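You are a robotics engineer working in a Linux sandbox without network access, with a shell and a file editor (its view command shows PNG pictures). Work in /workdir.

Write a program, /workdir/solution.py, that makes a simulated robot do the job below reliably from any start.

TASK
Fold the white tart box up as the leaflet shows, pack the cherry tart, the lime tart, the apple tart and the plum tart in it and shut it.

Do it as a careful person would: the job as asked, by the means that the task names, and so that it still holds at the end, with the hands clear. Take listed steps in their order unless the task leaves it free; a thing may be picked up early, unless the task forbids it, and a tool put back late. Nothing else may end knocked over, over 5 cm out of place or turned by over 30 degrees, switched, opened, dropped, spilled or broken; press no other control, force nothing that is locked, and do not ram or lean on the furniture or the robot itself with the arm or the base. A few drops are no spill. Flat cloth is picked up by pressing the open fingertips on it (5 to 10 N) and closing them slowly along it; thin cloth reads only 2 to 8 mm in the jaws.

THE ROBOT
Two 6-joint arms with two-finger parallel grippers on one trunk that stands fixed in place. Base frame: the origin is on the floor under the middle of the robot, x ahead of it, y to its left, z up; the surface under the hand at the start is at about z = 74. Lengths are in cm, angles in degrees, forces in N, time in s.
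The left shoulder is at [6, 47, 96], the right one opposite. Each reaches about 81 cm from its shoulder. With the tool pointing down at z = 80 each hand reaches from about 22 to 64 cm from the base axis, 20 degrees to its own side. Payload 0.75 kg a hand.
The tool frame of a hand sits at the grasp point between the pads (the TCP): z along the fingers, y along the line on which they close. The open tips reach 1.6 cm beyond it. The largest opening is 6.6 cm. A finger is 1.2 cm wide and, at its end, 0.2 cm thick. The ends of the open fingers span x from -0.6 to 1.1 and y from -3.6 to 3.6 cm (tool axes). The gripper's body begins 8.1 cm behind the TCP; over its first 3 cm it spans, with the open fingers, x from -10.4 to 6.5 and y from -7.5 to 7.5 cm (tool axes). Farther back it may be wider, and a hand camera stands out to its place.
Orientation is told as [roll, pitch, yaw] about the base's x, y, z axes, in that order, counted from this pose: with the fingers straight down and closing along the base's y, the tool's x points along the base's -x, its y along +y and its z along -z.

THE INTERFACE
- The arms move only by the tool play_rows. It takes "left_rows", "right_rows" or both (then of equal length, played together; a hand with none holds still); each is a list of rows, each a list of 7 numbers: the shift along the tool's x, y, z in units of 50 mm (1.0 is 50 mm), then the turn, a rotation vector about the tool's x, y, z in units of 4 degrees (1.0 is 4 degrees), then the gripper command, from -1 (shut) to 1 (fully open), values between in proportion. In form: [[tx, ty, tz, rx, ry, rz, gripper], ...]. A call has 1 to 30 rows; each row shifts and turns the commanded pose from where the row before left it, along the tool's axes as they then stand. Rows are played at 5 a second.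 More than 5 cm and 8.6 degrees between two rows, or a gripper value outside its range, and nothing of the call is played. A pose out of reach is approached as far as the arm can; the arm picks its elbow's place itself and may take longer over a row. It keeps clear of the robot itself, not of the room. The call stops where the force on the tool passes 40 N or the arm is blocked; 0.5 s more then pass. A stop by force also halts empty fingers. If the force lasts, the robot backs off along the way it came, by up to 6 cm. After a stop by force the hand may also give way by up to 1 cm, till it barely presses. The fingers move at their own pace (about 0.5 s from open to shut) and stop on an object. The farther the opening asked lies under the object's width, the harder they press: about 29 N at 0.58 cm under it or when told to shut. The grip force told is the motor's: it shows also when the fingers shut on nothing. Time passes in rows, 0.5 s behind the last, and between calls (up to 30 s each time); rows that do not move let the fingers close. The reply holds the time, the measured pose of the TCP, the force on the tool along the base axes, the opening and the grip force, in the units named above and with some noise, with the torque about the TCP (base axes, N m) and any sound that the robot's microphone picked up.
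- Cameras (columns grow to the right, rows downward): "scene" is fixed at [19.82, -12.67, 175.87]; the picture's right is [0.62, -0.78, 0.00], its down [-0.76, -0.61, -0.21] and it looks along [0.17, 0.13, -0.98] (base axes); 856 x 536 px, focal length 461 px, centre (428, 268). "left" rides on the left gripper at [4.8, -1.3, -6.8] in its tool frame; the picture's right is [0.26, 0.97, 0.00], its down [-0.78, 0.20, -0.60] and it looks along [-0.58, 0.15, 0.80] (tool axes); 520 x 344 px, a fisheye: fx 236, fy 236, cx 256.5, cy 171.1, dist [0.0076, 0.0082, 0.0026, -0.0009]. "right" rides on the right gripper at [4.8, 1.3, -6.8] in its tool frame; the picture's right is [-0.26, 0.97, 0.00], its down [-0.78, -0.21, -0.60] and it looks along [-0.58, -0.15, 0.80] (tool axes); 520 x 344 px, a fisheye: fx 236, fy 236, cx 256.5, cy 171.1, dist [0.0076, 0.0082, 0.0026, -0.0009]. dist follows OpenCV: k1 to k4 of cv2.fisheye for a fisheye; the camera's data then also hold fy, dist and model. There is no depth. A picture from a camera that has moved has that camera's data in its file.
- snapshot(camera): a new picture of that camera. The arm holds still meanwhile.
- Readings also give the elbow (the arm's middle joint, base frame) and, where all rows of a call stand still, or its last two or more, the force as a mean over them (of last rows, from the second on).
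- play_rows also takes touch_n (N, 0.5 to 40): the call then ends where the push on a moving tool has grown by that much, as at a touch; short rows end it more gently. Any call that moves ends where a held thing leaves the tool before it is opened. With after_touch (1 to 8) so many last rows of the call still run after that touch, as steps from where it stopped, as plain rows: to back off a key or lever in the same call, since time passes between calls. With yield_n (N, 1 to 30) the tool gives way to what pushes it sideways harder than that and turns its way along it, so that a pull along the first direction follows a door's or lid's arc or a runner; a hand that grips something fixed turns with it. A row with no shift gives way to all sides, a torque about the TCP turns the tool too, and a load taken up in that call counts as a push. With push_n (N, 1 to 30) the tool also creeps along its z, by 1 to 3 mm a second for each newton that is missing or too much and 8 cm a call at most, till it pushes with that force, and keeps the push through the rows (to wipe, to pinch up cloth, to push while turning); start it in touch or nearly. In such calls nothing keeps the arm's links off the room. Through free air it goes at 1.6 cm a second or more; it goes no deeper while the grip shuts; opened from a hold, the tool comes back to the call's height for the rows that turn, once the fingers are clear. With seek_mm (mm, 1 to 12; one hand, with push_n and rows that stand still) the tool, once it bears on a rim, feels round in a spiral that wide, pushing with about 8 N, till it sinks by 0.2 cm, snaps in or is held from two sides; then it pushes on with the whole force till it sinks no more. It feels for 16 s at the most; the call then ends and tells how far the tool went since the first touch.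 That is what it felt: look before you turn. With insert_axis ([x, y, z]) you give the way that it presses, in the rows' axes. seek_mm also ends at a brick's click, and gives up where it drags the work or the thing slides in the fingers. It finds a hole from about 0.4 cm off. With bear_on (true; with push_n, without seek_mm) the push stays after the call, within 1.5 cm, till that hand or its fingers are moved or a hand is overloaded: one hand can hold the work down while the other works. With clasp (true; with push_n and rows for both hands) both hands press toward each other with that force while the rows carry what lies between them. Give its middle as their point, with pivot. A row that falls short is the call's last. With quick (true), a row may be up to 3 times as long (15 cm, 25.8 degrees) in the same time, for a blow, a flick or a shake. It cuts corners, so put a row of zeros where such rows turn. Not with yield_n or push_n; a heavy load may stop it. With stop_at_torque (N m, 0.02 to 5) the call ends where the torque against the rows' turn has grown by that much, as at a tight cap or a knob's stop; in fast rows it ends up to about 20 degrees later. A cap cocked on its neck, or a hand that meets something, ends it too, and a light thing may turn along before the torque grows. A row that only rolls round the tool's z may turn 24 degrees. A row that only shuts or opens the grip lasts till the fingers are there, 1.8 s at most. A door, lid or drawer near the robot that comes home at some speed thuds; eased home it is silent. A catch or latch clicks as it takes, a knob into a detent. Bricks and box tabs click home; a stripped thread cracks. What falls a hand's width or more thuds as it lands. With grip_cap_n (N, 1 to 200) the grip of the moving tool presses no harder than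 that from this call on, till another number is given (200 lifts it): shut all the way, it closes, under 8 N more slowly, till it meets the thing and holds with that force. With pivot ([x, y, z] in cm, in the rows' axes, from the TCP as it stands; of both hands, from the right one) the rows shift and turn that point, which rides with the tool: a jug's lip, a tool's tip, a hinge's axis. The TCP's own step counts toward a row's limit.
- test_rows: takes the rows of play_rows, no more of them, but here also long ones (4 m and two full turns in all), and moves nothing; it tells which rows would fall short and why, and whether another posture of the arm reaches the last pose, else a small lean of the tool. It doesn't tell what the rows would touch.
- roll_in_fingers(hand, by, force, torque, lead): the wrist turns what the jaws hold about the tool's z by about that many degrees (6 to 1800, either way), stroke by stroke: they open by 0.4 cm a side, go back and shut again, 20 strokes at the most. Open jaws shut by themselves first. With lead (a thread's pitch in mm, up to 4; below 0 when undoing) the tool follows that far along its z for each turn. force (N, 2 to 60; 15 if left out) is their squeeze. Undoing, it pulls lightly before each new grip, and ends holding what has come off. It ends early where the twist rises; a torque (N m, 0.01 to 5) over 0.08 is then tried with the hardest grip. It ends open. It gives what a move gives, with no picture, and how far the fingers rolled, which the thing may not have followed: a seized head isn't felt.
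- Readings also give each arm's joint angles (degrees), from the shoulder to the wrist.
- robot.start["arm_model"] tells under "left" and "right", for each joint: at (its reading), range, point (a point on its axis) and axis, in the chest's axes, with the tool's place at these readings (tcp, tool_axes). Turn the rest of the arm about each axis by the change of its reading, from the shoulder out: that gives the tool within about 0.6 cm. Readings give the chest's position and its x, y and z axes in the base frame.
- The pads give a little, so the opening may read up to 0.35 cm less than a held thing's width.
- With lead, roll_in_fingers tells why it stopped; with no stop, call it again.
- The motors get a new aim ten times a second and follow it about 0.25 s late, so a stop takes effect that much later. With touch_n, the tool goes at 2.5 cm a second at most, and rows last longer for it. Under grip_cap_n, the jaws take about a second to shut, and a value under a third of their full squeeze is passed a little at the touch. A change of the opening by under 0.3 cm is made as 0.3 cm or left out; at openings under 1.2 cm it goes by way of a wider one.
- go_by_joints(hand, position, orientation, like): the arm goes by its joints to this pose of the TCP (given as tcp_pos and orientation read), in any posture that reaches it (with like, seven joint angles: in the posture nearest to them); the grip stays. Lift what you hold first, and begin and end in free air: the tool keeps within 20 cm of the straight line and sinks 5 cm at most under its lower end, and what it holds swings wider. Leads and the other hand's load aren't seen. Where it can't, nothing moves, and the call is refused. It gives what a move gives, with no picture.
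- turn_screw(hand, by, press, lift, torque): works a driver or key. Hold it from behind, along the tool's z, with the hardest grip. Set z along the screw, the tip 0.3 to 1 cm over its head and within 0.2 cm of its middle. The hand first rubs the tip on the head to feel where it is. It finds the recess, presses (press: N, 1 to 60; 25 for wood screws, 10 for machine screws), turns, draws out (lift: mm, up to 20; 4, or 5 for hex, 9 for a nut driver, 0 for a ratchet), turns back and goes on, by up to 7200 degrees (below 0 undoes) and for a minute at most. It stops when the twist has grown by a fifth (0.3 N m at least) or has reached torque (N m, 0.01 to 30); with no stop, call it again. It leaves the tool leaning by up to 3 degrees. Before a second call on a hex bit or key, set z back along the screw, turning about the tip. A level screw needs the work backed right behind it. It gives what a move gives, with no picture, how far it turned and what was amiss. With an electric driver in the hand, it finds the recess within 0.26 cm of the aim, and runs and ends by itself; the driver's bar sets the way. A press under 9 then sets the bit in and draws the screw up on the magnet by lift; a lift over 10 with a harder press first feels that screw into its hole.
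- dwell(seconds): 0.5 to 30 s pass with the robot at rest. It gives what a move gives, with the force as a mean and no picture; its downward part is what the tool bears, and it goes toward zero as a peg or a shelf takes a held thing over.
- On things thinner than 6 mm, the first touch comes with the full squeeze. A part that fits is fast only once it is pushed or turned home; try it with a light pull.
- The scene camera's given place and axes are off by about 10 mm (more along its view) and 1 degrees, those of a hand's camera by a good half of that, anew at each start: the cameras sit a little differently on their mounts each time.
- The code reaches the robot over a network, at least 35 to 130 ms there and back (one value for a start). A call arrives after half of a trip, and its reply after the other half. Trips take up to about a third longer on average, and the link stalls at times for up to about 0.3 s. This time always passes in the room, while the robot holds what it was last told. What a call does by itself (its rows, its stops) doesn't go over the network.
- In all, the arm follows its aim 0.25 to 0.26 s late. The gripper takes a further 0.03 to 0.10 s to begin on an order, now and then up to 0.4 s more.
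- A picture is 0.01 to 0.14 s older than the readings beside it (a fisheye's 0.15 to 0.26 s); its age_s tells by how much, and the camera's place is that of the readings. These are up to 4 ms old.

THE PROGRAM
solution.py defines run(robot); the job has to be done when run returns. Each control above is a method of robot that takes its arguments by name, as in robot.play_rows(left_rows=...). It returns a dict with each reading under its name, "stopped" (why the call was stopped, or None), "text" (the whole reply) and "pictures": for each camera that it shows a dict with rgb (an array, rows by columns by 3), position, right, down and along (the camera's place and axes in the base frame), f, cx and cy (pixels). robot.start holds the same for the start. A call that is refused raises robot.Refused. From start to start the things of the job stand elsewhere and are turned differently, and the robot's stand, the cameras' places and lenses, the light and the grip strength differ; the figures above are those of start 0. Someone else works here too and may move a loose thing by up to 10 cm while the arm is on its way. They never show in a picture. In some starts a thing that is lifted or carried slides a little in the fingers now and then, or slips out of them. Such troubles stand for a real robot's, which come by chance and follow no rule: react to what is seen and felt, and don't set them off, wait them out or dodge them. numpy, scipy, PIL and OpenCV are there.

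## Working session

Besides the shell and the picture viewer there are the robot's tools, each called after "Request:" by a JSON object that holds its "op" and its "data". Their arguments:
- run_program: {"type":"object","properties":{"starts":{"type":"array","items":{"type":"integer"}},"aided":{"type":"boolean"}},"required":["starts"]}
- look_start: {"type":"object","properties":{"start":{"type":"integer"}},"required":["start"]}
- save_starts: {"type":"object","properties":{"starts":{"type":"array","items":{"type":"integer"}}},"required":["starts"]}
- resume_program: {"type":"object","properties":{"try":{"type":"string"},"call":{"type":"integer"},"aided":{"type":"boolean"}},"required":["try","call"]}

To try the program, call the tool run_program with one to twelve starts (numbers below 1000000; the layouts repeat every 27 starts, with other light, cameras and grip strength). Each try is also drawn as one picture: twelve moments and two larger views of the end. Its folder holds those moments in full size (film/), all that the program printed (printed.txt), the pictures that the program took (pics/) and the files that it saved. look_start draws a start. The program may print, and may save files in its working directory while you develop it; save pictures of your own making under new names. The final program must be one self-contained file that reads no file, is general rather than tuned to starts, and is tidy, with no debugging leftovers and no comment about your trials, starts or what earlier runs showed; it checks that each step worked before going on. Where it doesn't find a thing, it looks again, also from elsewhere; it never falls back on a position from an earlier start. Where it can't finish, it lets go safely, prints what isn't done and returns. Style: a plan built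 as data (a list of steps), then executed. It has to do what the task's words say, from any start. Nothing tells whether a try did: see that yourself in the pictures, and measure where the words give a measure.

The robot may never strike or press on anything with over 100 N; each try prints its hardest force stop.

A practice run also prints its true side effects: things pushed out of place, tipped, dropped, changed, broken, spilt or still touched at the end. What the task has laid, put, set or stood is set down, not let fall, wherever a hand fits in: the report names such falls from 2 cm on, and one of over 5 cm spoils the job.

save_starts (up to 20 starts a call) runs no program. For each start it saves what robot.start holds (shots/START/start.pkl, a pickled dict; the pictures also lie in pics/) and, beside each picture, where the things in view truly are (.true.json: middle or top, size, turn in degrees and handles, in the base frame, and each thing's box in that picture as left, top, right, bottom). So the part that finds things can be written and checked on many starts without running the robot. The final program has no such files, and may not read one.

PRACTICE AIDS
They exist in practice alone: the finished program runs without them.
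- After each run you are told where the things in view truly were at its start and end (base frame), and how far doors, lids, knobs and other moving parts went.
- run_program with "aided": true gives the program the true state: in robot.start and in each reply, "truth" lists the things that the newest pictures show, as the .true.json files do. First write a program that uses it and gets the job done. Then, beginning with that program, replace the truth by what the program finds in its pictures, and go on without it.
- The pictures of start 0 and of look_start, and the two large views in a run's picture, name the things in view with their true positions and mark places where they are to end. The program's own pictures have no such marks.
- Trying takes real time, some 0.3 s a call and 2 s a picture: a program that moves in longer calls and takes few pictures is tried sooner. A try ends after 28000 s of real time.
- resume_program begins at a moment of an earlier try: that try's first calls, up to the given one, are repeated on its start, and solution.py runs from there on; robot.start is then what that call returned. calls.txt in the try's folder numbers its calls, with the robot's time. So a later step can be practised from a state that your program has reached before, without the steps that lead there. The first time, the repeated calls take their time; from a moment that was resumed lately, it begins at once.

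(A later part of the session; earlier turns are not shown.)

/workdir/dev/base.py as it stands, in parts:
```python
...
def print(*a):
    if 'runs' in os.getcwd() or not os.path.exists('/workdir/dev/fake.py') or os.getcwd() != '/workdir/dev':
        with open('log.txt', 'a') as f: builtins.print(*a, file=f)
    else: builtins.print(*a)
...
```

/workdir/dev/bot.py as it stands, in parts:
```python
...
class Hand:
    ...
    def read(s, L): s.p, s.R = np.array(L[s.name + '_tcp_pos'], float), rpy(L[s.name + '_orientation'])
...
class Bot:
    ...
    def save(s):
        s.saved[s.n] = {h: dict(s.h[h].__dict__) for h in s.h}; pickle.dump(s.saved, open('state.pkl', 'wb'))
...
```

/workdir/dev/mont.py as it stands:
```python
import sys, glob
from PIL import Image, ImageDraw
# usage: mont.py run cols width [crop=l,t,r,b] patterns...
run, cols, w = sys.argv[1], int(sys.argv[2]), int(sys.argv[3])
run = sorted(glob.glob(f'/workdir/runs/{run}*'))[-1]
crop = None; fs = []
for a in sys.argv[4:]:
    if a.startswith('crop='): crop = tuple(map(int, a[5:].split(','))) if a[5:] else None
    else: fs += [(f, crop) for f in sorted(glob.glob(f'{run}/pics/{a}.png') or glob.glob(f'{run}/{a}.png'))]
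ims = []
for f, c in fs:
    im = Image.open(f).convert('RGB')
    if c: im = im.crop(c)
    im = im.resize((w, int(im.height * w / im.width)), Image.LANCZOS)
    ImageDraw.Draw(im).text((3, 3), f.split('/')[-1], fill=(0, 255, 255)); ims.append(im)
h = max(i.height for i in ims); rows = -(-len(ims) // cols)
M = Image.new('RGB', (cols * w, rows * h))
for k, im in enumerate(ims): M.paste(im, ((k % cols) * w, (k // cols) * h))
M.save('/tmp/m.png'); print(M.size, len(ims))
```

View /tmp/m.png

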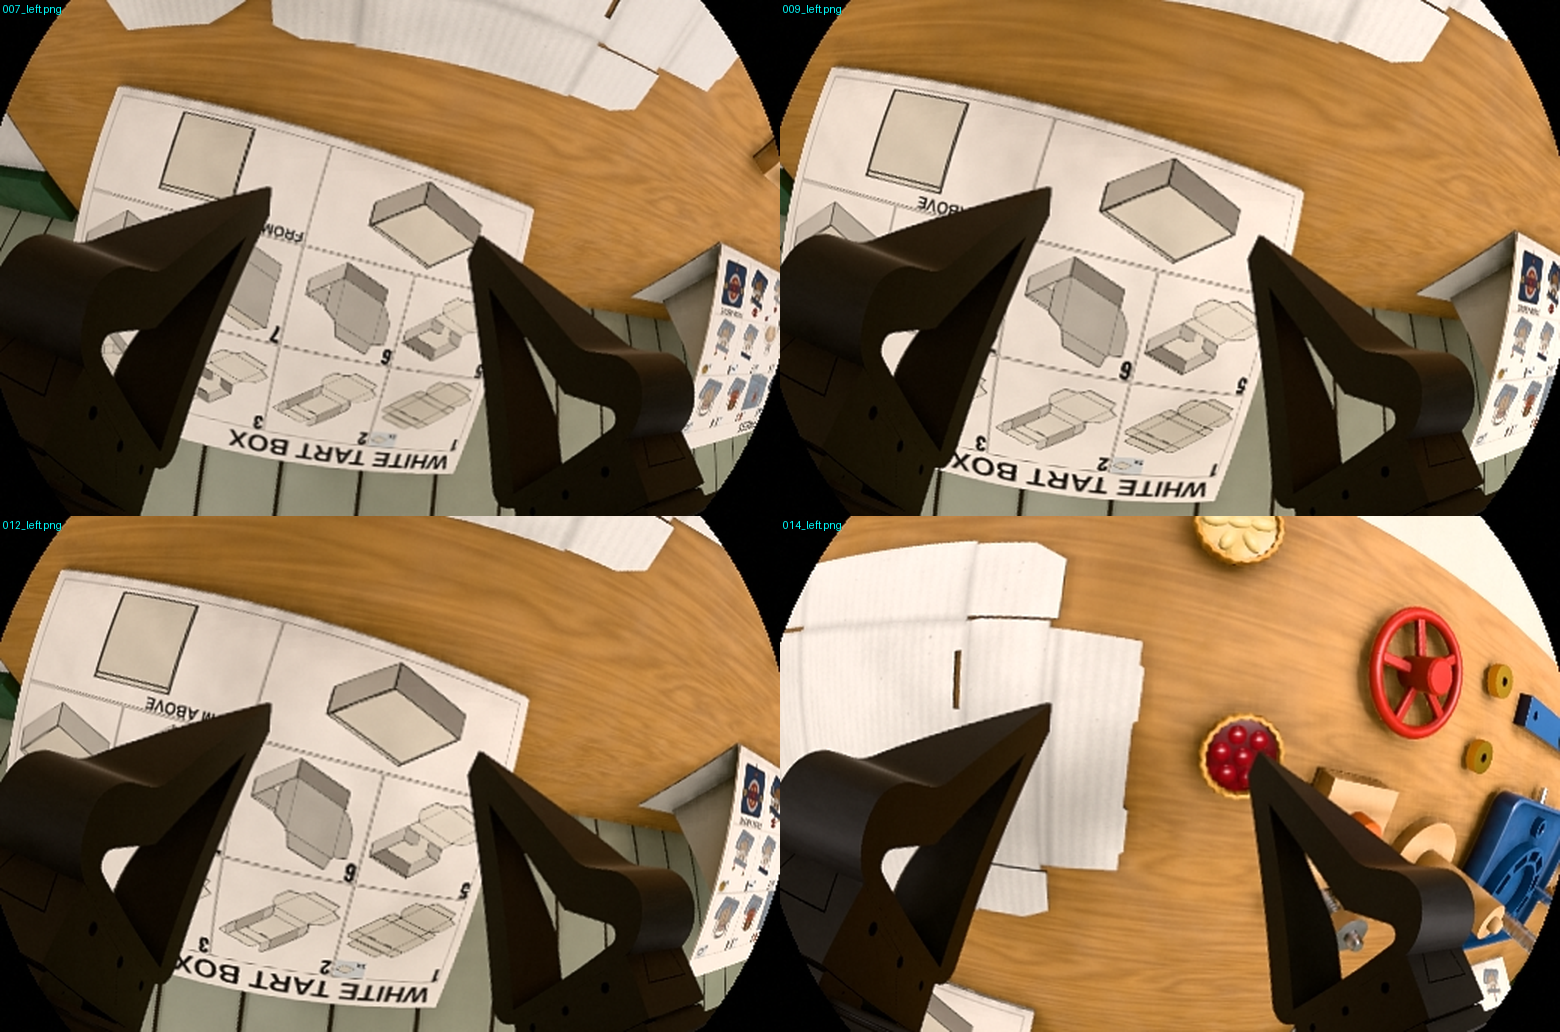

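```bash
mkdir -p /workdir/src; cd /workdir/src; cat > a_geo.py <<'EOF'
import cv2
import numpy as np
from scipy.spatial.transform import Rotation

TABLE = 74.0
CARD = 0.3
X, Y, Z = np.eye(3)
TOOL_DOWN = np.diag([-1.0, 1.0, -1.0])


# ---------------------------------------------------------------- geometry

def unit(v):
    return np.asarray(v, float) / np.linalg.norm(v)


def sin(deg):
    return np.sin(np.radians(deg))


def cos(deg):
    return np.cos(np.radians(deg))


def expm(v):
    return Rotation.from_rotvec(v).as_matrix()


def logm(R):
    return Rotation.from_matrix(R).as_rotvec()


def rot(axis, deg):
    return expm(unit(axis) * np.radians(deg))


def heading(deg):
    return np.array([cos(deg), sin(deg), 0.0])


def tool(along, closing):
    """Axes of a tool whose fingers point `along` and close as nearly as can be along `closing`."""
    z = unit(along)
    y = unit(closing - z * np.dot(closing, z))
    return np.c_[np.cross(y, z), y, z]


class Camera:
    """A picture with the place and the lens it was taken with."""

    def __init__(self, picture):
        self.rgb = picture['rgb']
        self.at = np.array(picture['position'], float)
        axes = np.c_[picture['right'], picture['down'], picture['along']]
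        self.R = Rotation.from_matrix(axes).as_matrix()
        self.f = np.array([picture['f'], picture.get('fy') or picture['f']], float)
        self.centre = np.array([picture['cx'], picture['cy']], float)
        self.fisheye = picture.get('model') == 'fisheye'
        self.dist = picture.get('dist')

    def stretch(self, angle):
        return 1 + sum(k * angle ** (2 * i + 2) for i, k in enumerate(self.dist))

    def project(self, points):
        q = (np.asarray(points, float) - self.at) @ self.R
        if not self.fisheye:
            return self.centre + self.f * q[..., :2] / np.maximum(q[..., 2:], 1e-3)
        r = np.linalg.norm(q[..., :2], axis=-1, keepdims=True) + 1e-9
        angle = np.arctan2(r, q[..., 2:])
        return self.centre + self.f * q[..., :2] / r * angle * self.stretch(angle)

    def rays(self, pixels):
        q = (np.asarray(pixels, float) - self.centre) / self.f
        r = np.linalg.norm(q, axis=-1, keepdims=True) + 1e-9
        angle = r if self.fisheye else np.arctan(r)
        for _ in range(4 if self.fisheye else 0):
            angle = r / self.stretch(angle)
        return np.concatenate([q / r * np.sin(angle), np.cos(angle)], -1) @ self.R.T

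    def on_level(self, pixels, z):
        d = self.rays(pixels)
        return self.at + d * (z - self.at[2]) / np.minimum(d[..., 2:], -1e-3)


def sample(image, pixels):
    """The image at these (rows, columns, 2) pixel places; zero outside it."""
    pixels = np.asarray(pixels, np.float32)
    return cv2.remap(image, pixels[..., 0], pixels[..., 1], cv2.INTER_LINEAR)


# ---------------------------------------------------------------- the box

def both_sides(half):
    return half + [(-u, v) for u, v in half[::-1]]


def blank_panels():
    """name: (parent, point on the crease, way from the crease to the free edge, convex outline).

    Places are (u, v) on the flat blank, from the middle of the floor; v runs toward the front wall.
    """
    panels = {
        'floor': (None, None, None, both_sides([(8.15, -8.15), (8.15, 8.15)])),
        'front': ('floor', (0, 8.15), (0, 1), both_sides([(8.15, 8.15), (8.15, 13.3)])),
        'rim': ('front', (0, 13.3), (0, 1), both_sides([(7.9, 13.3), (7.9, 13.9)])),
        'inner': ('rim', (0, 13.9), (0, 1), both_sides([(7.9, 13.9), (7.6, 18.95)])),
        'back': ('floor', (0, -8.15), (0, -1), both_sides([(8.15, -13.25), (8.15, -8.15)])),
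        'lid': ('back', (0, -13.25), (0, -1), both_sides([(7.65, -28.5), (7.65, -13.25)])),
        'flap': ('lid', (0, -28.5), (0, -1), both_sides([(6.05, -32.7), (7.3, -28.5)])),
    }
    side = [(8.15, -7.8), (13.3, -7.8), (13.3, 7.8), (8.15, 7.8)]
    ear = [(8.45, 7.8), (13.2, 7.8), (13.2, 11.75), (12.2, 13.75), (8.45, 13.75)]
    wing = [(7.65, -13.9), (9.3, -14.9), (10.8, -16.4), (12.1, -18.4), (12.1, -26.1), (7.65, -27.85)]
    for s, sign in (('+', 1), ('-', -1)):
        panels['side' + s] = ('floor', (8.15 * sign, 0), (sign, 0), [(u * sign, v) for u, v in side])
        panels['wing' + s] = ('lid', (7.65 * sign, -21), (sign, 0), [(u * sign, v) for u, v in wing])
        for end, way in (('front', 1), ('back', -1)):
            outline = [(u * sign, v * way) for u, v in ear]
            panels[f'{end} ear{s}'] = ('side' + s, (10.8 * sign, 7.8 * way), (0, way), outline)
    return panels


PANELS = blank_panels()
CREASES = list(PANELS)[1:]


def carried_by(name):
    """The creases between the floor and this panel."""
    return [] if name == 'floor' else carried_by(PANELS[name][0]) + [name]


def panel_shape(name):
    """The planes that bound a panel, and points with their directions along its cut edges."""
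    outline = np.c_[PANELS[name][3], np.zeros(len(PANELS[name][3]))]
    normals, limits, points, ways = [Z, -Z], [CARD, 0.0], [], []
    for a, b in zip(outline, np.roll(outline, -1, axis=0)):
        way = unit(b - a)
        normal = np.cross(way, Z) * np.sign(np.cross(way, Z) @ (a - outline.mean(axis=0)))
        normals.append(normal)
        limits.append(normal @ a)
        count = int(np.linalg.norm(b - a) / 0.6)
        for share in (np.arange(count) + 0.5) / max(count, 1):
            points += [a + (b - a) * share + Z * z for z in (0, CARD)]
            ways += [way, way]
    return np.array(normals), np.array(limits), np.array(points), np.array(ways)


SHAPES = {name: panel_shape(name) for name in PANELS}


class Box:
    """Where the box lies, and how far each crease is folded (degrees)."""

    def __init__(self, x, y, yaw, fold=None):
        self.x, self.y, self.yaw = x, y, yaw
        self.fold = {name: 0.0 for name in CREASES} | (fold or {})

    def but(self, fold):
        return Box(self.x, self.y, self.yaw, self.fold | fold)

    @property
    def R(self):
        return rot(Z, self.yaw)

    def point(self, u, v, z=0.0):
        return np.array([self.x, self.y, TABLE]) + self.R @ [u, v, z]

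    def frames(self):
        """For each panel, the turn and the shift that take it from the flat blank into the room."""
        frames = {'floor': (self.R, self.point(0, 0))}
        for name in CREASES:
            parent, crease, way, _ = PANELS[name]
            R, t = frames[parent]
            pivot = np.array([*crease, CARD / 2])
            turn = rot(np.cross([*way, 0], Z), self.fold[name])
            frames[name] = (R @ turn, t + R @ (pivot - turn @ pivot))
        return frames

    def covers(self, origin, rays, names=PANELS):
        """Which of these rays meet one of the named panels."""
        frames = self.frames()
        hit = np.zeros(len(rays), bool)
        for name in names:
            R, t = frames[name]
            normals, limits = SHAPES[name][:2]
            closing = (normals @ R.T) @ rays.T + 1e-12
            reach = (limits - normals @ R.T @ (origin - t))[:, None] / closing
            enter = np.where(closing < 0, reach, 0).max(axis=0)
            hit |= enter < np.where(closing > 0, reach, np.inf).min(axis=0)
        return hit
EOF
cat > /workdir/src/util.py <<'EOF'
import json, pickle, glob, os, time
import numpy as np
from PIL import Image
np.set_printoptions(precision=2, suppress=True, linewidth=200)
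NAMES = {'front':'front wall','rim':'wall top','inner':'inner wall','back':'back wall','lid':'lid','flap':'lid flap',
 'side+':'left side','side-':'right side','wing+':'left lid wing','wing-':'right lid wing',
 'front ear+':'left front ear','front ear-':'right front ear','back ear+':'left back ear','back ear-':'right back ear'}
def shot_truth(i):
    T={}
    for c in ['scene','left','right']:
        for t in json.load(open(f'/workdir/shots/{i}/pics/000_{c}.true.json'))['things']: T[t['name']]=t
    return T
def shot(i): return pickle.load(open(f'/workdir/shots/{i}/start.pkl','rb'))
def load_pic(path):
    p=json.load(open(path+'.json')); p['rgb']=np.array(Image.open(path+'.png').convert('RGB')); return p
def montage(ims, cols, w, out='/tmp/m.png', labels=None):
    from PIL import ImageDraw
    ims=[Image.fromarray(i) if isinstance(i,np.ndarray) else i for i in ims]
    ims=[i.resize((w,int(i.height*w/i.width)),Image.LANCZOS) for i in ims]
    h=max(i.height for i in ims); M=Image.new('RGB',(cols*w,-(-len(ims)//cols)*h))
    for k,i in enumerate(ims):
        if labels: ImageDraw.Draw(i).text((3,3),str(labels[k]),fill=(0,255,255))
        M.paste(i,((k%cols)*w,(k//cols)*h))
    M.save(out); print(M.size)
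EOF
cat > t1.py <<'EOF'
from a_geo import *
from util import *
for i in range(27):
    st=shot(i); b=shot_truth(i)['white tart box']; box=Box(*b['centre'][:2],b['yaw']+180)
    out=[]
    for c in ('scene','left','right'):
        cam=Camera(st['pictures'][c]); H,W=cam.rgb.shape[:2]
        px=np.stack(np.meshgrid(np.arange(0,W,4),np.arange(0,H,4)),-1).reshape(-1,2)
        m=box.covers(cam.at,cam.rays(px)); P=cam.on_level(px,74); col=cam.rgb[px[:,1],px[:,0]].astype(float)
        br=col.max(1)>90
        t=(~m)&(P[:,0]>33)&(P[:,0]<62)&(P[:,1]>-38)&(P[:,1]<35)&br
        f=lambda k: (np.median(col[k],0).astype(int).tolist(), np.percentile(col[k,2]/col[k,0],[25,50,75]).round(2).tolist()) if k.sum()>20 else None
        out.append((f(m&br),f(t)))
    if i%2==0: print(i,out[0],'|',out[2])
print(st['pictures']['left'].keys(), st['pictures']['scene'].keys(), st['pictures']['scene'].get('dist'))
EOF
python3 t1.py; cd ../dev;  python3 mont.py 023 3 520 '0[45]*4_right' '046_right' '051_right' '054_right' '055_right' '058_right' '092_right' '089_right'
```

```text
0 (([208, 190, 169], [0.81, 0.82, 0.82]), ([137, 90, 32], [0.2, 0.24, 0.32])) | (([239, 233, 218], [0.91, 0.91, 0.92]), ([169, 121, 58], [0.3, 0.34, 0.88]))
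2 (([184, 171, 159], [0.86, 0.87, 0.87]), ([128, 83, 30], [0.21, 0.24, 0.27])) | (([211, 211, 202], [0.96, 0.96, 0.96]), ([148, 108, 50], [0.3, 0.34, 0.38]))
4 (([189, 197, 190], [1.0, 1.01, 1.01]), ([137, 102, 42], [0.26, 0.31, 0.36])) | (([252, 254, 245], [0.97, 0.98, 0.99]), ([174, 130, 57], [0.3, 0.33, 0.39]))
6 (([172, 177, 164], [0.95, 0.96, 0.97]), ([128, 95, 36], [0.25, 0.28, 0.31])) | (([229, 227, 206], [0.89, 0.9, 0.91]), ([164, 119, 50], [0.28, 0.31, 0.34]))
8 (([168, 164, 149], [0.88, 0.88, 0.89]), ([131, 91, 32], [0.2, 0.25, 0.28])) | (([224, 205, 183], [0.81, 0.82, 0.82]), ([184, 123, 54], [0.26, 0.29, 0.32]))
10 (([151, 149, 139], [0.9, 0.92, 0.93]), ([116, 80, 26], [0.2, 0.22, 0.25])) | (([197, 182, 163], [0.82, 0.83, 0.84]), ([154, 104, 39], [0.2, 0.25, 0.3]))
12 (([191, 184, 161], [0.84, 0.84, 0.85]), ([148, 104, 40], [0.24, 0.27, 0.3])) | (([248, 238, 206], [0.83, 0.83, 0.84]), ([194, 137, 58], [0.28, 0.3, 0.33]))
14 (([243, 231, 202], [0.83, 0.83, 0.84]), ([166, 116, 51], [0.27, 0.3, 0.33])) | (([255, 255, 234], [0.91, 0.92, 0.93]), ([207, 152, 74], [0.33, 0.35, 0.38]))
16 (([200, 193, 176], [0.87, 0.88, 0.88]), ([141, 98, 42], [0.27, 0.3, 0.33])) | (([254, 243, 217], [0.84, 0.85, 0.88]), ([208, 147, 73], [0.32, 0.35, 0.37]))
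18 (([192, 183, 163], [0.84, 0.85, 0.86]), ([143, 98, 36], [0.21, 0.25, 0.31])) | (([249, 244, 220], [0.88, 0.88, 0.9]), ([175, 126, 55], [0.26, 0.31, 0.35]))
20 (([160, 152, 138], [0.86, 0.86, 0.87]), ([116, 82, 29], [0.17, 0.23, 0.31])) | (([203, 195, 180], [0.88, 0.89, 0.9]), ([138, 100, 48], [0.24, 0.3, 0.64]))
22 (([192, 186, 171], [0.88, 0.89, 0.89]), ([137, 95, 38], [0.25, 0.28, 0.34])) | (([198, 198, 184], [0.92, 0.93, 0.94]), ([132, 94, 35], [0.24, 0.26, 0.32]))
24 (([175, 172, 159], [0.91, 0.91, 0.92]), ([132, 93, 37], [0.25, 0.28, 0.32])) | (([255, 254, 231], [0.87, 0.91, 0.93]), ([201, 141, 65], [0.29, 0.33, 0.79]))
26 (([207, 202, 185], [0.89, 0.89, 0.9]), ([158, 110, 42], [0.24, 0.27, 0.29])) | (([186, 183, 169], [0.9, 0.91, 0.91]), ([132, 92, 31], [0.21, 0.23, 0.26]))
dict_keys(['position', 'right', 'down', 'along', 'f', 'cx', 'cy', 'fy', 'dist', 'model', 'age_s', 'rgb']) dict_keys(['position', 'right', 'down', 'along', 'f', 'cx', 'cy', 'age_s', 'rgb']) None
(1560, 688) 4
```

View /tmp/m.png

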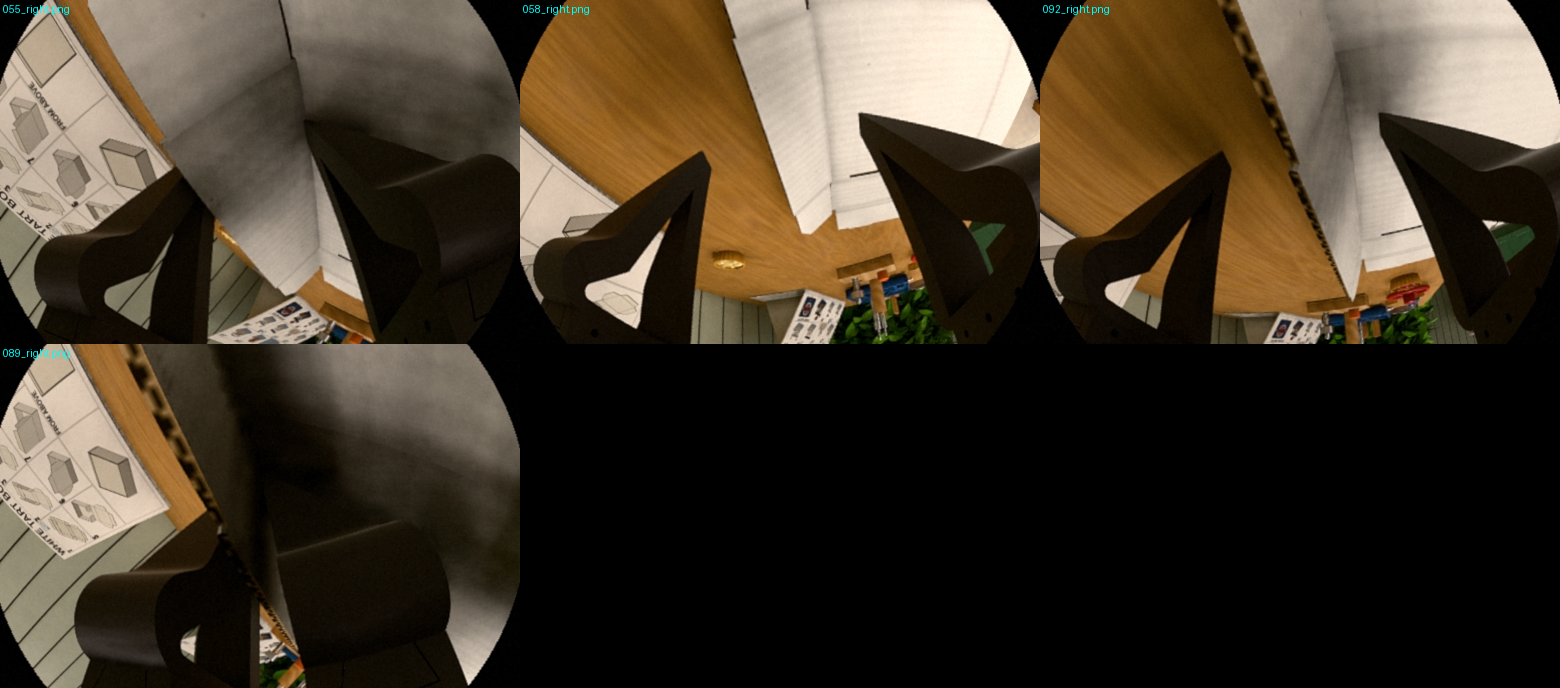

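```bash
cd /workdir/src; python3 - <<'EOF'
s=open('a_geo.py').read()
a=s.index('def panel_shape'); b=s.index('class Box')
s=s[:a]+'''class Slab:
    """A panel of the flat blank: the planes that bound it, and points round its outline."""

    def __init__(self, name):
        outline = np.c_[PANELS[name][3], np.zeros(len(PANELS[name][3]))]
        creases = [PANELS[other][1:3] for other in CREASES if name in (other, PANELS[other][0])]
        normals, limits, white, points, outward = [Z, -Z], [CARD, 0.0], [True, True], [], []
        for a, b in zip(outline, np.roll(outline, -1, axis=0)):
            normal = unit(np.cross(b - a, Z))
            normal *= np.sign(normal @ (a - outline.mean(axis=0)))
            normals.append(normal)
            limits.append(normal @ a)
            white.append(any(abs(((a + b)[:2] / 2 - at) @ way) < 0.01 for at, way in creases))
            count = max(int(np.linalg.norm(b - a) / 0.5), 1)
            points += [a + (b - a) * (i + 0.5) / count for i in range(count)]
            outward += [normal] * count
        self.normals, self.limits, self.white = np.array(normals), np.array(limits), np.array(white)
        self.points, self.outward = np.array(points), np.array(outward)


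SLABS = {name: Slab(name) for name in PANELS}


'''+s[b:]
a=s.index('    def covers')
s=s[:a]+'''    def trace(self, origin, rays, names=PANELS):
        """How far each ray runs before it meets a panel, and whether it meets white there or a cut edge."""
        frames = self.frames()
        depth, white = np.full(len(rays), np.inf), np.zeros(len(rays), bool)
        for name in names:
            (R, t), slab = frames[name], SLABS[name]
            closing = (slab.normals @ R.T) @ rays.T + 1e-12
            reach = (slab.limits - slab.normals @ R.T @ (origin - t))[:, None] / closing
            entries = np.where(closing < 0, reach, 0)
            enter = entries.max(axis=0)
            hit = (enter < np.where(closing > 0, reach, np.inf).min(axis=0)) & (enter < depth)
            depth[hit], white[hit] = enter[hit], slab.white[entries[:, hit].argmax(axis=0)]
        return depth, white
'''
open('a_geo.py','w').write(s)
EOF
cat > b_see.py <<'EOF'
from a_geo import *  # dev


# ---------------------------------------------------------------- seeing the box

class View(Camera):
    """A picture sorted into white card and brown wood, whose camera may be set right by what it shows.

    The correction is a shift and a turn about `anchor`, and the pixels by which white spills over its edges.
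    """

    def __init__(self, picture, anchor, doubt):
        super().__init__(picture)
        rgb = cv2.GaussianBlur(self.rgb.astype(np.float32), (0, 0), 0.7)
        red, self.blue = rgb[..., 0], np.ascontiguousarray(rgb[..., 2])
        ratio = (self.blue + 2) / (red + 2)
        plain = np.abs(rgb[..., 1] - (red + self.blue) / 2) < 0.12 * red + 6
        self.card = np.clip((ratio - 0.55) / 0.15, 0, 1) * np.clip((self.blue - 45) / 25, 0, 1) * plain
        self.wood = np.clip((0.6 - ratio) / 0.12, 0, 1) * np.clip((red - 35) / 25, 0, 1)
        self.given = self.at, self.R
        self.anchor = np.array(anchor, float)
        self.doubt = np.r_[[doubt[0]] * 3, np.radians([doubt[1]] * 3), 0.7]
        self.expected = np.zeros(7)
        self.correct(self.expected)

    def correct(self, correction):
        self.correction = np.array(correction)
        turn = expm(self.correction[3:6])
        self.at = self.anchor + self.correction[:3] + turn @ (self.given[0] - self.anchor)
        self.R = turn @ self.given[1]

    def outline(self, box):
        """Points of the box at which white should end in this picture, their pixels, normals and panels."""
        frames = box.frames()
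        points, outward, owner = [], [], []
        for index, (name, slab) in enumerate(SLABS.items()):
            R, t = frames[name]
            face = CARD if (self.at - t) @ R[:, 2] > CARD / 2 else 0.0
            points.append((slab.points + face * Z) @ R.T + t)
            outward.append(np.c_[slab.outward @ R.T, np.cross(slab.outward, Z) @ R.T])
            owner += [index] * len(slab.points)
        points, outward, owner = np.vstack(points), np.vstack(outward), np.array(owner)
        pixels = self.project(points)
        tangent = self.project(points + 0.05 * outward[:, 3:]) - pixels
        normals = tangent[:, ::-1] * [1, -1] / (np.linalg.norm(tangent, axis=1, keepdims=True) + 1e-9)
        away = self.project(points + 0.05 * outward[:, :3]) - pixels
        normals *= np.sign((normals * away).sum(axis=1, keepdims=True))
        keep = ((pixels > 4) & (pixels < np.array(self.blue.shape[::-1]) - 5)).all(axis=1)
        points, pixels, normals, owner = points[keep], pixels[keep], normals[keep], owner[keep]
        probes = self.rays(np.vstack([pixels + k * normals for k in (-0.05, -2, 0.5, 2)]))
        depth, white = (a.reshape(4, -1) for a in box.trace(self.at, probes))
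        seen = np.abs(depth[0] - np.linalg.norm(points - self.at, axis=1)) < 0.5
        keep = seen & white[1] & ~white[2] & ~white[3]
        return points[keep], pixels[keep], normals[keep], owner[keep]

    def find_edges(self, pixels, normals, reach):
        """How many pixels out along each normal white gives way to brown, and how clearly."""
        steps = np.arange(-reach - 3, reach + 8)
        lines = pixels[:, None] + steps[:, None] * normals[:, None]
        blue, card, wood = (sample(image, lines) for image in (self.blue, self.card, self.wood))
        n = 2 * reach + 1
        drop = blue[:, :-2] - blue[:, 2:]
        brown = np.max([wood[:, k:k + n] for k in range(4, 10)], axis=0)
        clear = np.clip(drop[:, 2:2 + n] / (blue[:, 1:1 + n] + 20), 0, 1) * card[:, 1:1 + n] * brown
        peak = (drop[:, 2:2 + n] >= drop[:, 1:1 + n]) & (drop[:, 2:2 + n] >= drop[:, 3:3 + n])
        best = (clear * peak * np.exp(-(steps[3:3 + n] / reach) ** 2)).argmax(axis=1)
        rows = np.arange(len(best))
        a, b, c = (drop[rows, best + k] for k in (1, 2, 3))
        offset = best - reach + np.clip((a - c) / (2 * (a - 2 * b + c) - 1e-6), -0.5, 0.5)
        return offset, (clear * peak)[rows, best] > 0.15


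def fit(box, views, doubt, reaches=(30, 20, 14, 9, 6, 4, 3, 3)):
    """The box and the views' corrections that lay its outline best on the pictures.

    doubt: how far 'place' (cm), 'yaw' and each named crease (degrees) may be from what `box` says.
    Returns the box and the share of its outline that was found.
    """
    names = [name for name in CREASES if doubt.get(name)]
    moved = np.array([[name in carried_by(panel) for name in names] for panel in PANELS], float)
    start = np.r_[box.x, box.y, box.yaw, [box.fold[name] for name in names]]
    n, state = len(start), start.copy()
    sigma = np.r_[doubt['place'], doubt['place'], doubt['yaw'], [doubt[name] for name in names]]
    sigma = np.concatenate([sigma] + [view.doubt for view in views])
    share = 0.0
    for reach in reaches:
        off = np.concatenate([state - start] + [view.correction - view.expected for view in views])
        H, g = np.diag(sigma ** -2.0), -off / sigma ** 2
        frames, found, expected = box.frames(), 0, 0
        for k, view in enumerate(views):
            points, pixels, normals, owner = view.outline(box)
            if len(points) < 5:
                continue
            offset, clear = view.find_edges(pixels, normals, reach if view.fisheye else max(reach // 2, 3))
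            offset -= view.correction[6]
            slope = np.stack([((view.project(points + 0.01 * e) - pixels) * normals).sum(axis=1) / 0.01
                              for e in (X, Y, Z)], axis=1)
            J = np.zeros((len(points), len(sigma)))
            J[:, :2] = slope[:, :2]
            J[:, 2] = np.radians(np.cross(points - box.point(0, 0), slope)[:, 2])
            for j, name in enumerate(names):
                (R, t), (_, crease, way, _) = frames[name], PANELS[name]
                arm = points - (R @ [*crease, CARD / 2] + t)
                J[:, 3 + j] = np.radians(np.cross(arm, slope) @ R @ np.cross([*way, 0], Z)) * moved[owner, j]
            arm = points - view.anchor - view.correction[:3]
            J[:, n + 7 * k:n + 7 * k + 7] = np.c_[-slope, -np.cross(arm, slope), np.ones(len(points))]
            scale = reach / 4 if view.fisheye else max(reach / 8, 0.6)
            weight = clear / (1 + (offset / scale) ** 2) / (2 * scale) ** 2
            H += J.T @ (J * weight[:, None])
            g += J.T @ (offset * weight)
            inside = sample(view.card + view.wood, (pixels - 3 * normals)[None])[0] > 0.5
            outside = sample(view.card + view.wood, (pixels + 3 * normals)[None])[0] > 0.5
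            found += (clear & (np.abs(offset) < 2) & inside & outside).sum()
            expected += (inside & outside).sum()
        step = np.linalg.solve(H, g)
        state = state + step[:n]
        box = Box(*state[:3], box.fold | dict(zip(names, state[3:])))
        for k, view in enumerate(views):
            view.correct(view.correction + step[n + 7 * k:n + 7 * k + 7])
        share = found / max(expected, 40)
    return box, share


def search(box, view, turns, within):
    """The place on the table, and the one of these yaws, at which the box's shape matches the picture best."""
    cell, half = 0.5, 36
    ticks = np.arange(-half, half + cell, cell)
    wide = np.arange(-half - within, half + within + cell, cell)

    def ground(steps):
        x, y = np.meshgrid(box.x + steps, box.y + steps, indexing='ij')
        return np.stack([x, y, np.full_like(x, TABLE)], axis=-1)

    seen = sample(view.card - view.wood, view.project(ground(wide)))
    rays = (ground(ticks) - view.at).reshape(-1, 3)
    best = (-np.inf, box)
    for yaw in turns:
        turned = Box(box.x, box.y, yaw, box.fold)
        shape = turned.trace(view.at, rays)[1].reshape(len(ticks), -1).astype(np.float32)
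        ring = cv2.dilate(shape, np.ones((9, 9))) - shape
        score = cv2.matchTemplate(seen, shape - ring, cv2.TM_CCORR)
        i, j = np.unravel_index(score.argmax(), score.shape)
        if score[i, j] > best[0]:
            best = score[i, j], Box(box.x - within + i * cell, box.y - within + j * cell, yaw, box.fold)
    return best[1]
EOF
cat >> util.py <<'EOF'
def overlay(view, box, scale=2):
    import cv2
    im=cv2.resize(view.rgb,None,fx=scale,fy=scale,interpolation=cv2.INTER_CUBIC).copy()
    P,px,n,o=view.outline(box)
    if len(P):
        off,cl=view.find_edges(px,n,4)
        for p,c,d in zip(px,cl,off): cv2.circle(im,tuple(int(v) for v in ((p+.5)*scale-.5).round()),1,(0,200,0) if c and abs(d-view.correction[6])<1.2 else (255,0,0),-1)
    return im
EOF
cat > t2.py <<'EOF'
from b_see import *
from util import *
ims=[]
for i in range(27):
    st=shot(i); b=shot_truth(i)['white tart box']; t0=time.time()
    sc=View(st['pictures']['scene'],st['pictures']['scene']['position'],(1.3,1.2))
    box=search(Box(45,2,0),sc,range(0,360,6),16); t1=time.time()
    box,sh=fit(box,[sc],dict(place=3,yaw=6))
    V=[sc]+[View(st['pictures'][h],st[h+'_tcp_pos'],(.7,4)) for h in('left','right')]
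    box2,sh2=fit(box,V,dict(place=3,yaw=6))
    d=lambda B: np.array([B.x-b['centre'][0],B.y-b['centre'][1],(B.yaw-b['yaw'])%360-180]).round(1)
    f=lambda v: np.r_[v.correction[:3],np.degrees(v.correction[3:6]),v.correction[6]].round(1).tolist()
    print(i,d(box),round(sh,2),d(box2),round(sh2,2),f(V[1]),f(V[2]),round(t1-t0,1),round(time.time()-t1,1))
    if i in(0,13): ims+=[overlay(v,box2) for v in V[1:]]
montage(ims,2,780)
EOF
python3 t2.py
```

```text
0 [ 1.8 -0.8  0.9] 0.87 [ 0.5 -0.  -0.1] 0.88 [-0.7, -0.3, 1.0, 0.5, -0.9, -2.1, -0.2] [1.0, 0.1, -0.6, -3.3, -4.7, 1.6, 0.2] 0.5 0.2
1 [2.6 0.6 0.1] 0.99 [ 0.9  0.4 -1.1] 0.87 [-0.3, -0.3, 0.4, -5.2, 0.6, 1.0, 0.1] [0.7, 0.2, -0.4, -1.8, -3.8, 3.3, 0.3] 0.5 0.2
2 [ 0.8 -1.6  0. ] 0.88 [ 0.2 -0.4  0.4] 0.81 [0.2, -0.5, 0.4, 1.5, -0.6, -1.2, 0.3] [-0.1, 0.3, -0.9, -2.3, -3.5, 0.6, 0.0] 0.5 0.2
3 [1.8 1.4 1. ] 0.97 [0.5 0.5 1.2] 0.93 [0.5, -0.1, 0.2, 1.7, -4.7, 0.4, 0.4] [-0.1, 0.4, 0.2, 2.3, 0.9, -0.1, -0.3] 0.5 0.2
4 [-0.3  0.1  1.3] 0.91 [ 0.3 -0.1  1.1] 0.89 [0.5, -0.3, -0.0, 3.3, -1.4, 3.5, 0.3] [-0.5, 0.3, 0.7, -2.5, 0.3, 3.1, -0.6] 0.5 0.2
5 [ 0.9 -0.4 -0.3] 0.92 [ 0.6 -0.   0.5] 0.94 [0.3, -0.0, -0.2, 2.6, -1.7, -2.8, 0.2] [-0.2, -0.0, 0.1, 1.4, 1.6, -2.6, -0.0] 0.5 0.2
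6 [ 1.4  0.  -0.8] 0.93 [ 0.3  0.3 -0.1] 0.85 [0.5, -0.2, 0.3, 0.6, -3.3, -0.6, 0.3] [-0.2, 0.2, 0.4, -0.9, -2.0, -2.2, -0.1] 0.5 0.2
7 [ 1.1 -2.4  1.2] 0.94 [ 0.4 -0.1  0.5] 0.94 [-0.1, -0.6, 0.3, 0.3, -1.9, 2.9, 0.1] [0.2, 0.2, -0.6, 2.1, -0.4, 2.6, 0.1] 0.5 0.2
8 [0.3 0.1 0.2] 0.99 [-0.2  0.6  0.3] 0.71 [0.0, 0.1, 0.0, 1.1, 3.3, -0.4, -0.2] [0.1, -0.2, -1.1, 1.4, 3.0, -1.1, 0.2] 0.5 0.2
9 [ 2.6 -0.4 -0.7] 0.75 [ 0.3 -0.2 -0.7] 0.86 [0.2, -0.5, -0.3, -1.0, -1.0, -0.1, 0.4] [0.2, 0.6, -0.5, -3.2, -5.3, 2.1, -0.4] 0.5 0.2
10 [-1.2  0.9 -0.9] 0.93 [-0.4  0.5 -1.3] 0.9 [-0.4, 0.7, -0.0, -0.4, 2.4, -0.5, 0.2] [0.3, -0.5, -1.3, -1.2, -4.2, -1.0, 0.2] 0.5 0.2
11 [0.8 0.9 0.9] 0.94 [0.2 1.2 0.3] 0.89 [-0.1, 0.2, 0.7, -3.3, 0.2, 1.5, 0.0] [0.2, -0.1, 0.3, -1.4, -0.6, 0.6, -0.0] 0.5 0.2
12 [ 1.4  1.5 -0.1] 0.76 [ 0.5 -0.5  0.1] 0.85 [0.5, -0.1, -0.6, 1.4, -1.3, -0.0, 0.5] [-0.2, 0.6, 0.3, 2.7, -2.2, 0.7, -0.4] 0.5 0.2
13 [-0.6  1.7 -0.6] 0.87 [ 0.1  0.7 -0.5] 0.87 [0.2, -0.1, -0.1, 1.2, -2.0, 0.1, 0.4] [-0.4, 0.3, 0.7, 1.5, 0.3, 2.1, -0.1] 0.5 0.2
14 [ 1.1 -0.3 -0.9] 0.75 [ 0.6 -0.2 -0.6] 0.84 [0.3, -0.2, 0.0, 0.1, 0.5, -1.1, 0.3] [-0.1, 0.3, -0.6, -0.4, -4.2, 0.7, -0.0] 0.5 0.1
15 [-0.3 -0.3 -0.9] 0.96 [ 0.4  0.1 -0.1] 0.93 [0.7, -0.3, -0.2, -1.1, -4.2, -1.2, 0.2] [-0.7, 0.4, 1.7, -1.6, -0.9, 1.1, -0.1] 0.5 0.2
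16 [ 0.1 -1.2  1.1] 0.97 [-0.1  0.1  1.1] 0.92 [0.1, -0.2, 0.4, -0.0, 0.3, 0.1, 0.3] [0.0, -0.2, 0.0, -0.8, -2.3, -0.2, 0.1] 0.5 0.1
17 [1.8 1.  0.3] 0.77 [0.1 0.1 0.3] 0.78 [0.4, 0.4, -0.1, 0.6, -0.7, -2.9, 0.2] [0.1, -0.1, -0.3, -0.6, 0.6, 4.1, -0.2] 0.5 0.2
18 [0.9 2.6 1. ] 0.85 [0.4 0.1 0.9] 0.88 [0.5, 0.7, -0.2, 0.8, 1.1, 1.6, 0.4] [-0.4, -0.1, 1.1, 1.9, -0.4, 2.0, -0.2] 0.5 0.1
19 [ 0.3  2.2 -1.4] 0.99 [ 0.8  0.2 -1.5] 0.96 [-0.1, 0.0, 1.1, -1.1, 3.6, -0.0, -0.0] [0.1, 0.5, -0.3, 2.0, -2.5, -1.6, 0.1] 0.5 0.2
20 [ 1.7 -2.3 -0.5] 0.97 [ 0.7  0.9 -0.7] 0.89 [-0.2, -1.1, 0.5, 1.5, -5.2, 0.4, 0.1] [0.5, 0.5, -0.3, 1.3, -0.8, -2.5, 0.3] 0.5 0.2
21 [ 1.5 -0.2 -0.3] 0.87 [ 0.6  0.1 -0.2] 0.8 [0.1, -0.2, 0.4, 0.1, -1.2, -0.7, 0.2] [0.1, 0.1, -0.3, 0.0, 0.2, 1.2, 0.2] 0.5 0.2
22 [ 3.   0.4 -0.2] 0.97 [ 0.   0.1 -0.1] 0.86 [0.5, 0.4, -0.4, -0.8, 2.6, 0.6, 0.4] [0.3, -0.3, -1.8, 1.6, 2.6, 0.4, -0.1] 0.5 0.2
23 [ 1.2  0.3 -1. ] 0.96 [-0.3 -0.2 -0.6] 0.93 [0.7, 0.8, 0.2, 2.0, 0.7, -2.8, 0.3] [-0.3, -0.4, 0.2, 1.1, -0.3, 4.9, -0.0] 0.5 0.2
24 [0.8 1.8 0.3] 0.97 [ 0.2 -0.1  0.1] 0.91 [0.3, -0.2, 0.1, 2.3, -2.1, 3.6, 0.2] [-0.3, 0.7, -0.6, 6.0, 0.9, 2.3, 0.3] 0.5 0.2
25 [ 1.7  1.8 -1.1] 0.96 [ 0.6  0.8 -0.2] 0.91 [0.4, 0.3, 0.7, -0.4, 0.5, -1.2, 0.0] [-0.2, 0.0, 0.3, 3.9, 1.9, -2.4, 0.1] 0.5 0.2
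26 [-0.3 -0.5 -0.7] 0.77 [-0.5 -0.7 -0.7] 0.8 [0.0, 0.2, 0.4, 3.5, -2.5, 0.7, 0.4] [0.0, -0.1, -1.0, -1.8, -3.8, 1.5, -0.1] 0.5 0.2
(1560, 1032)
```

View /tmp/m.png

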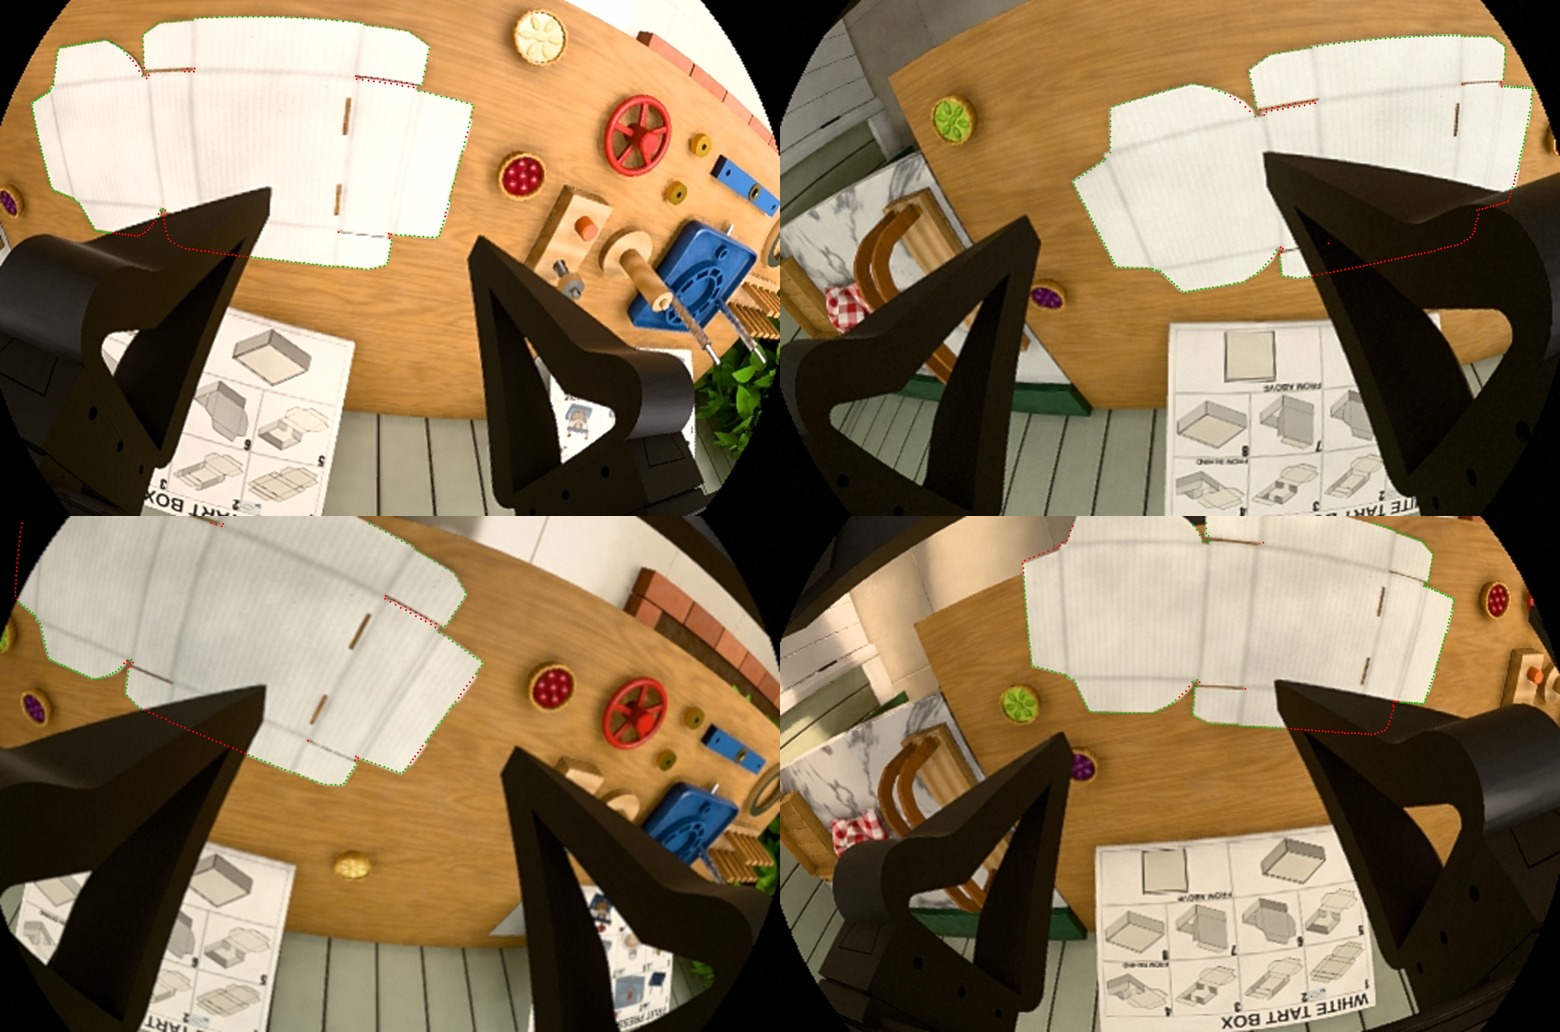

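```bash
cd /workdir/src; python3 - <<'EOF'
from util import *
st=shot(0)
for j in st['arm_model']['left']['joints'] if isinstance(st['arm_model']['left'],dict) and 'joints' in st['arm_model']['left'] else [st['arm_model']['left']]: print(j)
print([ (k,type(v).__name__) for k,v in st.items()])
EOF
grep -h '!!' ../runs/*/printed.txt ../runs/*/log.txt | grep -v -e REACH -e GAP -e FLOOR | cut -c1-260 | sort | uniq | head -20; head -c 900 ../runs/023_start67/calls.txt
```

```text
{'at': [36.16, 13.56, 0.0, 85.21, 0.04, 82.51, 35.98], 'range': [[-175.0, 175.0], [-104.0, 70.0], [0.0, 0.0], [2.0, 178.0], [-175.0, 175.0], [-105.0, 126.0], [-175.0, 175.0]], 'point': [[6.0, 47.0, -4.8], [6.0, 47.0, 0.0], [6.0, 47.0, 0.0], [16.35, 39.43, 27.77], [32.31, 27.77, 24.72], [40.29, 21.94, 23.2], [40.1, 22.07, 12.72]], 'axis': [[0.0, 0.0, -1.0], [0.59, 0.8074, 0.0], [0.0, 0.0, 0.0], [0.59, 0.8074, 0.0], [-0.798, 0.5831, 0.1524], [0.5899, 0.8074, -0.0007], [0.0184, -0.0126, 0.9998]], 'slides': [False, False, False, False, False, False, False], 'tcp': [39.93, 22.19, 3.23], 'tool_axes': [[-0.9998, 0.0021, 0.0177], [0.0023, 0.9999, 0.0126], [-0.0176, 0.0126, -0.9998]]}
[('stopped', 'NoneType'), ('text', 'str'), ('clock', 'float'), ('left_tcp_pos', 'list'), ('left_orientation', 'list'), ('left_wrist_force', 'list'), ('left_torque', 'list'), ('left_width', 'float'), ('left_finger_force', 'float'), ('left_joint angles', 'list'), ('left_elbow', 'list'), ('right_tcp_pos', 'list'), ('right_orientation', 'list'), ('right_wrist_force', 'list'), ('right_torque', 'list'), ('right_width', 'float'), ('right_finger_force', 'float'), ('right_joint angles', 'list'), ('right_elbow', 'list'), ('chest position', 'list'), ('chest axes', 'list'), ('pictures', 'dict'), ('arm_model', 'dict')]
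   !! ["left hand out of reach, approached as far as the arm can: row 1 (row 1: the arm would meet the robot's body; short by 1.2 cm and 0.0 degrees)"]
   !! ["left hand out of reach, approached as far as the arm can: row 1 (row 1: the arm would meet the robot's body; short by 2.0 cm and 1.0 degrees)"]
   !! ["left hand out of reach, approached as far as the arm can: row 2 (row 2: the arm would meet the robot's body; short by 0.3 cm and 4.0 degrees)"]
   !! ["left hand out of reach, approached as far as the arm can: row 2 (row 2: the arm would meet the robot's body; short by 1.2 cm and 0.0 degrees)"]
   !! ['left hand out of reach, approached as far as the arm can: row 12 (row 12: joint 6 at its end (1 is at the shoulder); short by 1.1 cm and 8.0 degrees)']
   !! ['left hand out of reach, approached as far as the arm can: row 3 (row 3: joint 6 at its end (1 is at the shoulder); short by 0.5 cm and 1.0 degrees)']
   !! ['left hand out of reach, approached as far as the arm can: row 5 (row 5: the arm would meet the other arm; short by 0.6 cm and 0.0 degrees)']
   !! ['left hand out of reach, approached as far as the arm can: row 8 (row 8: the arm would meet the other arm; short by 1.5 cm and 6.0 degrees)']
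   !! ['stopped in row 4 (left hand): the force on the tool passed its limit at 40 N (the readings are from after the stop); the commanded pose is now the measured one']
   !! ['stops so far: 1, the hardest at 46 N', 'stopped in row 3 (right hand): the force on the tool passed its limit at 46 N (the readings are from after the stop); the commanded pose is now the measured one']
   !! ['stops so far: 10, the hardest at 59 N', 'stopped in row 4 (right hand): the force on the tool passed its limit at 46 N (the readings are from after the stop); the commanded pose is now the measured one']
   !! ['stops so far: 11, the hardest at 59 N', 'stopped in row 3 (right hand): the force on the tool passed its limit at 55 N (the readings are from after the stop); the commanded pose is now the measured one']
   !! ['stops so far: 12, the hardest at 59 N', 'stopped in row 4 (right hand): the force on the tool passed its limit at 48 N (the readings are from after the stop); the commanded pose is now the measured one']
   !! ['stops so far: 13, the hardest at 59 N', 'stopped in row 4 (left hand): the force on the tool passed its limit at 49 N (the readings are from after the stop); the commanded pose is now the measured one']
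   !! ['stops so far: 14, the hardest at 59 N', 'stopped in row 3 (right hand): the force on the tool passed its limit at 59 N (the readings are from after the stop); the commanded pose is now the measured one']
   !! ['stops so far: 15, the hardest at 59 N', 'stopped in row 4 (left hand): the force on the tool passed its limit at 46 N (the readings are from after the stop); the commanded pose is now the measured one']
   !! ['stops so far: 16, the hardest at 59 N', 'stopped in row 4 (right hand): the force on the tool passed its limit at 42 N (the readings are from after the stop); the commanded pose is now the measured one']
   !! ['stops so far: 16, the hardest at 59 N']
   !! ['stops so far: 2, the hardest at 56 N', 'stopped in row 3 (right hand): the force on the tool passed its limit at 56 N (the readings are from after the stop); the commanded pose is now the measured one']
   !! ['stops so far: 3, the hardest at 56 N', 'stopped in row 4 (right hand): the force on the tool passed its limit at 47 N (the readings are from after the stop); the commanded pose is now the measured one']
1 3.8 s play_rows
2 6.5 s play_rows
3 7.7 s play_rows
4 8.9 s play_rows
5 10.0 s play_rows
6 11.2 s play_rows
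7 12.1 s play_rows
8 18.5 s play_rows
9 18.6 s snapshot
10 20.3 s play_rows
11 20.4 s snapshot
12 21.7 s play_rows
13 21.8 s snapshot
14 23.7 s play_rows
15 23.8 s snapshot
16 26.0 s play_rows
17 31.7 s play_rows
18 31.8 s snapshot
19 33.5 s play_rows
20 33.6 s snapshot
21 35.1 s play_rows
22 35.1 s snapshot
23 36.6 s play_rows
24 36.7 s snapshot
25 37.6 s play_rows
26 37.7 s snapshot
27 39.1 s play_rows
28 39.1 s snapshot
29 41.9 s play_rows
30 41.9 s snapshot
31 44.3 s play_rows
32 45.9 s play_rows
33 45.9 s snapshot
34 47.9 s play_rows
35 48.0 s snapshot
36 49.3 s play_rows
37 51.7 s play_rows
38 51.7 s snapshot
39 53.9 s play_rows
40 55.5 s play_rows
41 55.5 s snapshot
42 57.5 s play_rows
43 57.5 s snapshot
44 58.9 s play_rows
45 61.2 s play_rows
46 61.3 s snapshot
47 63.5 s 
```

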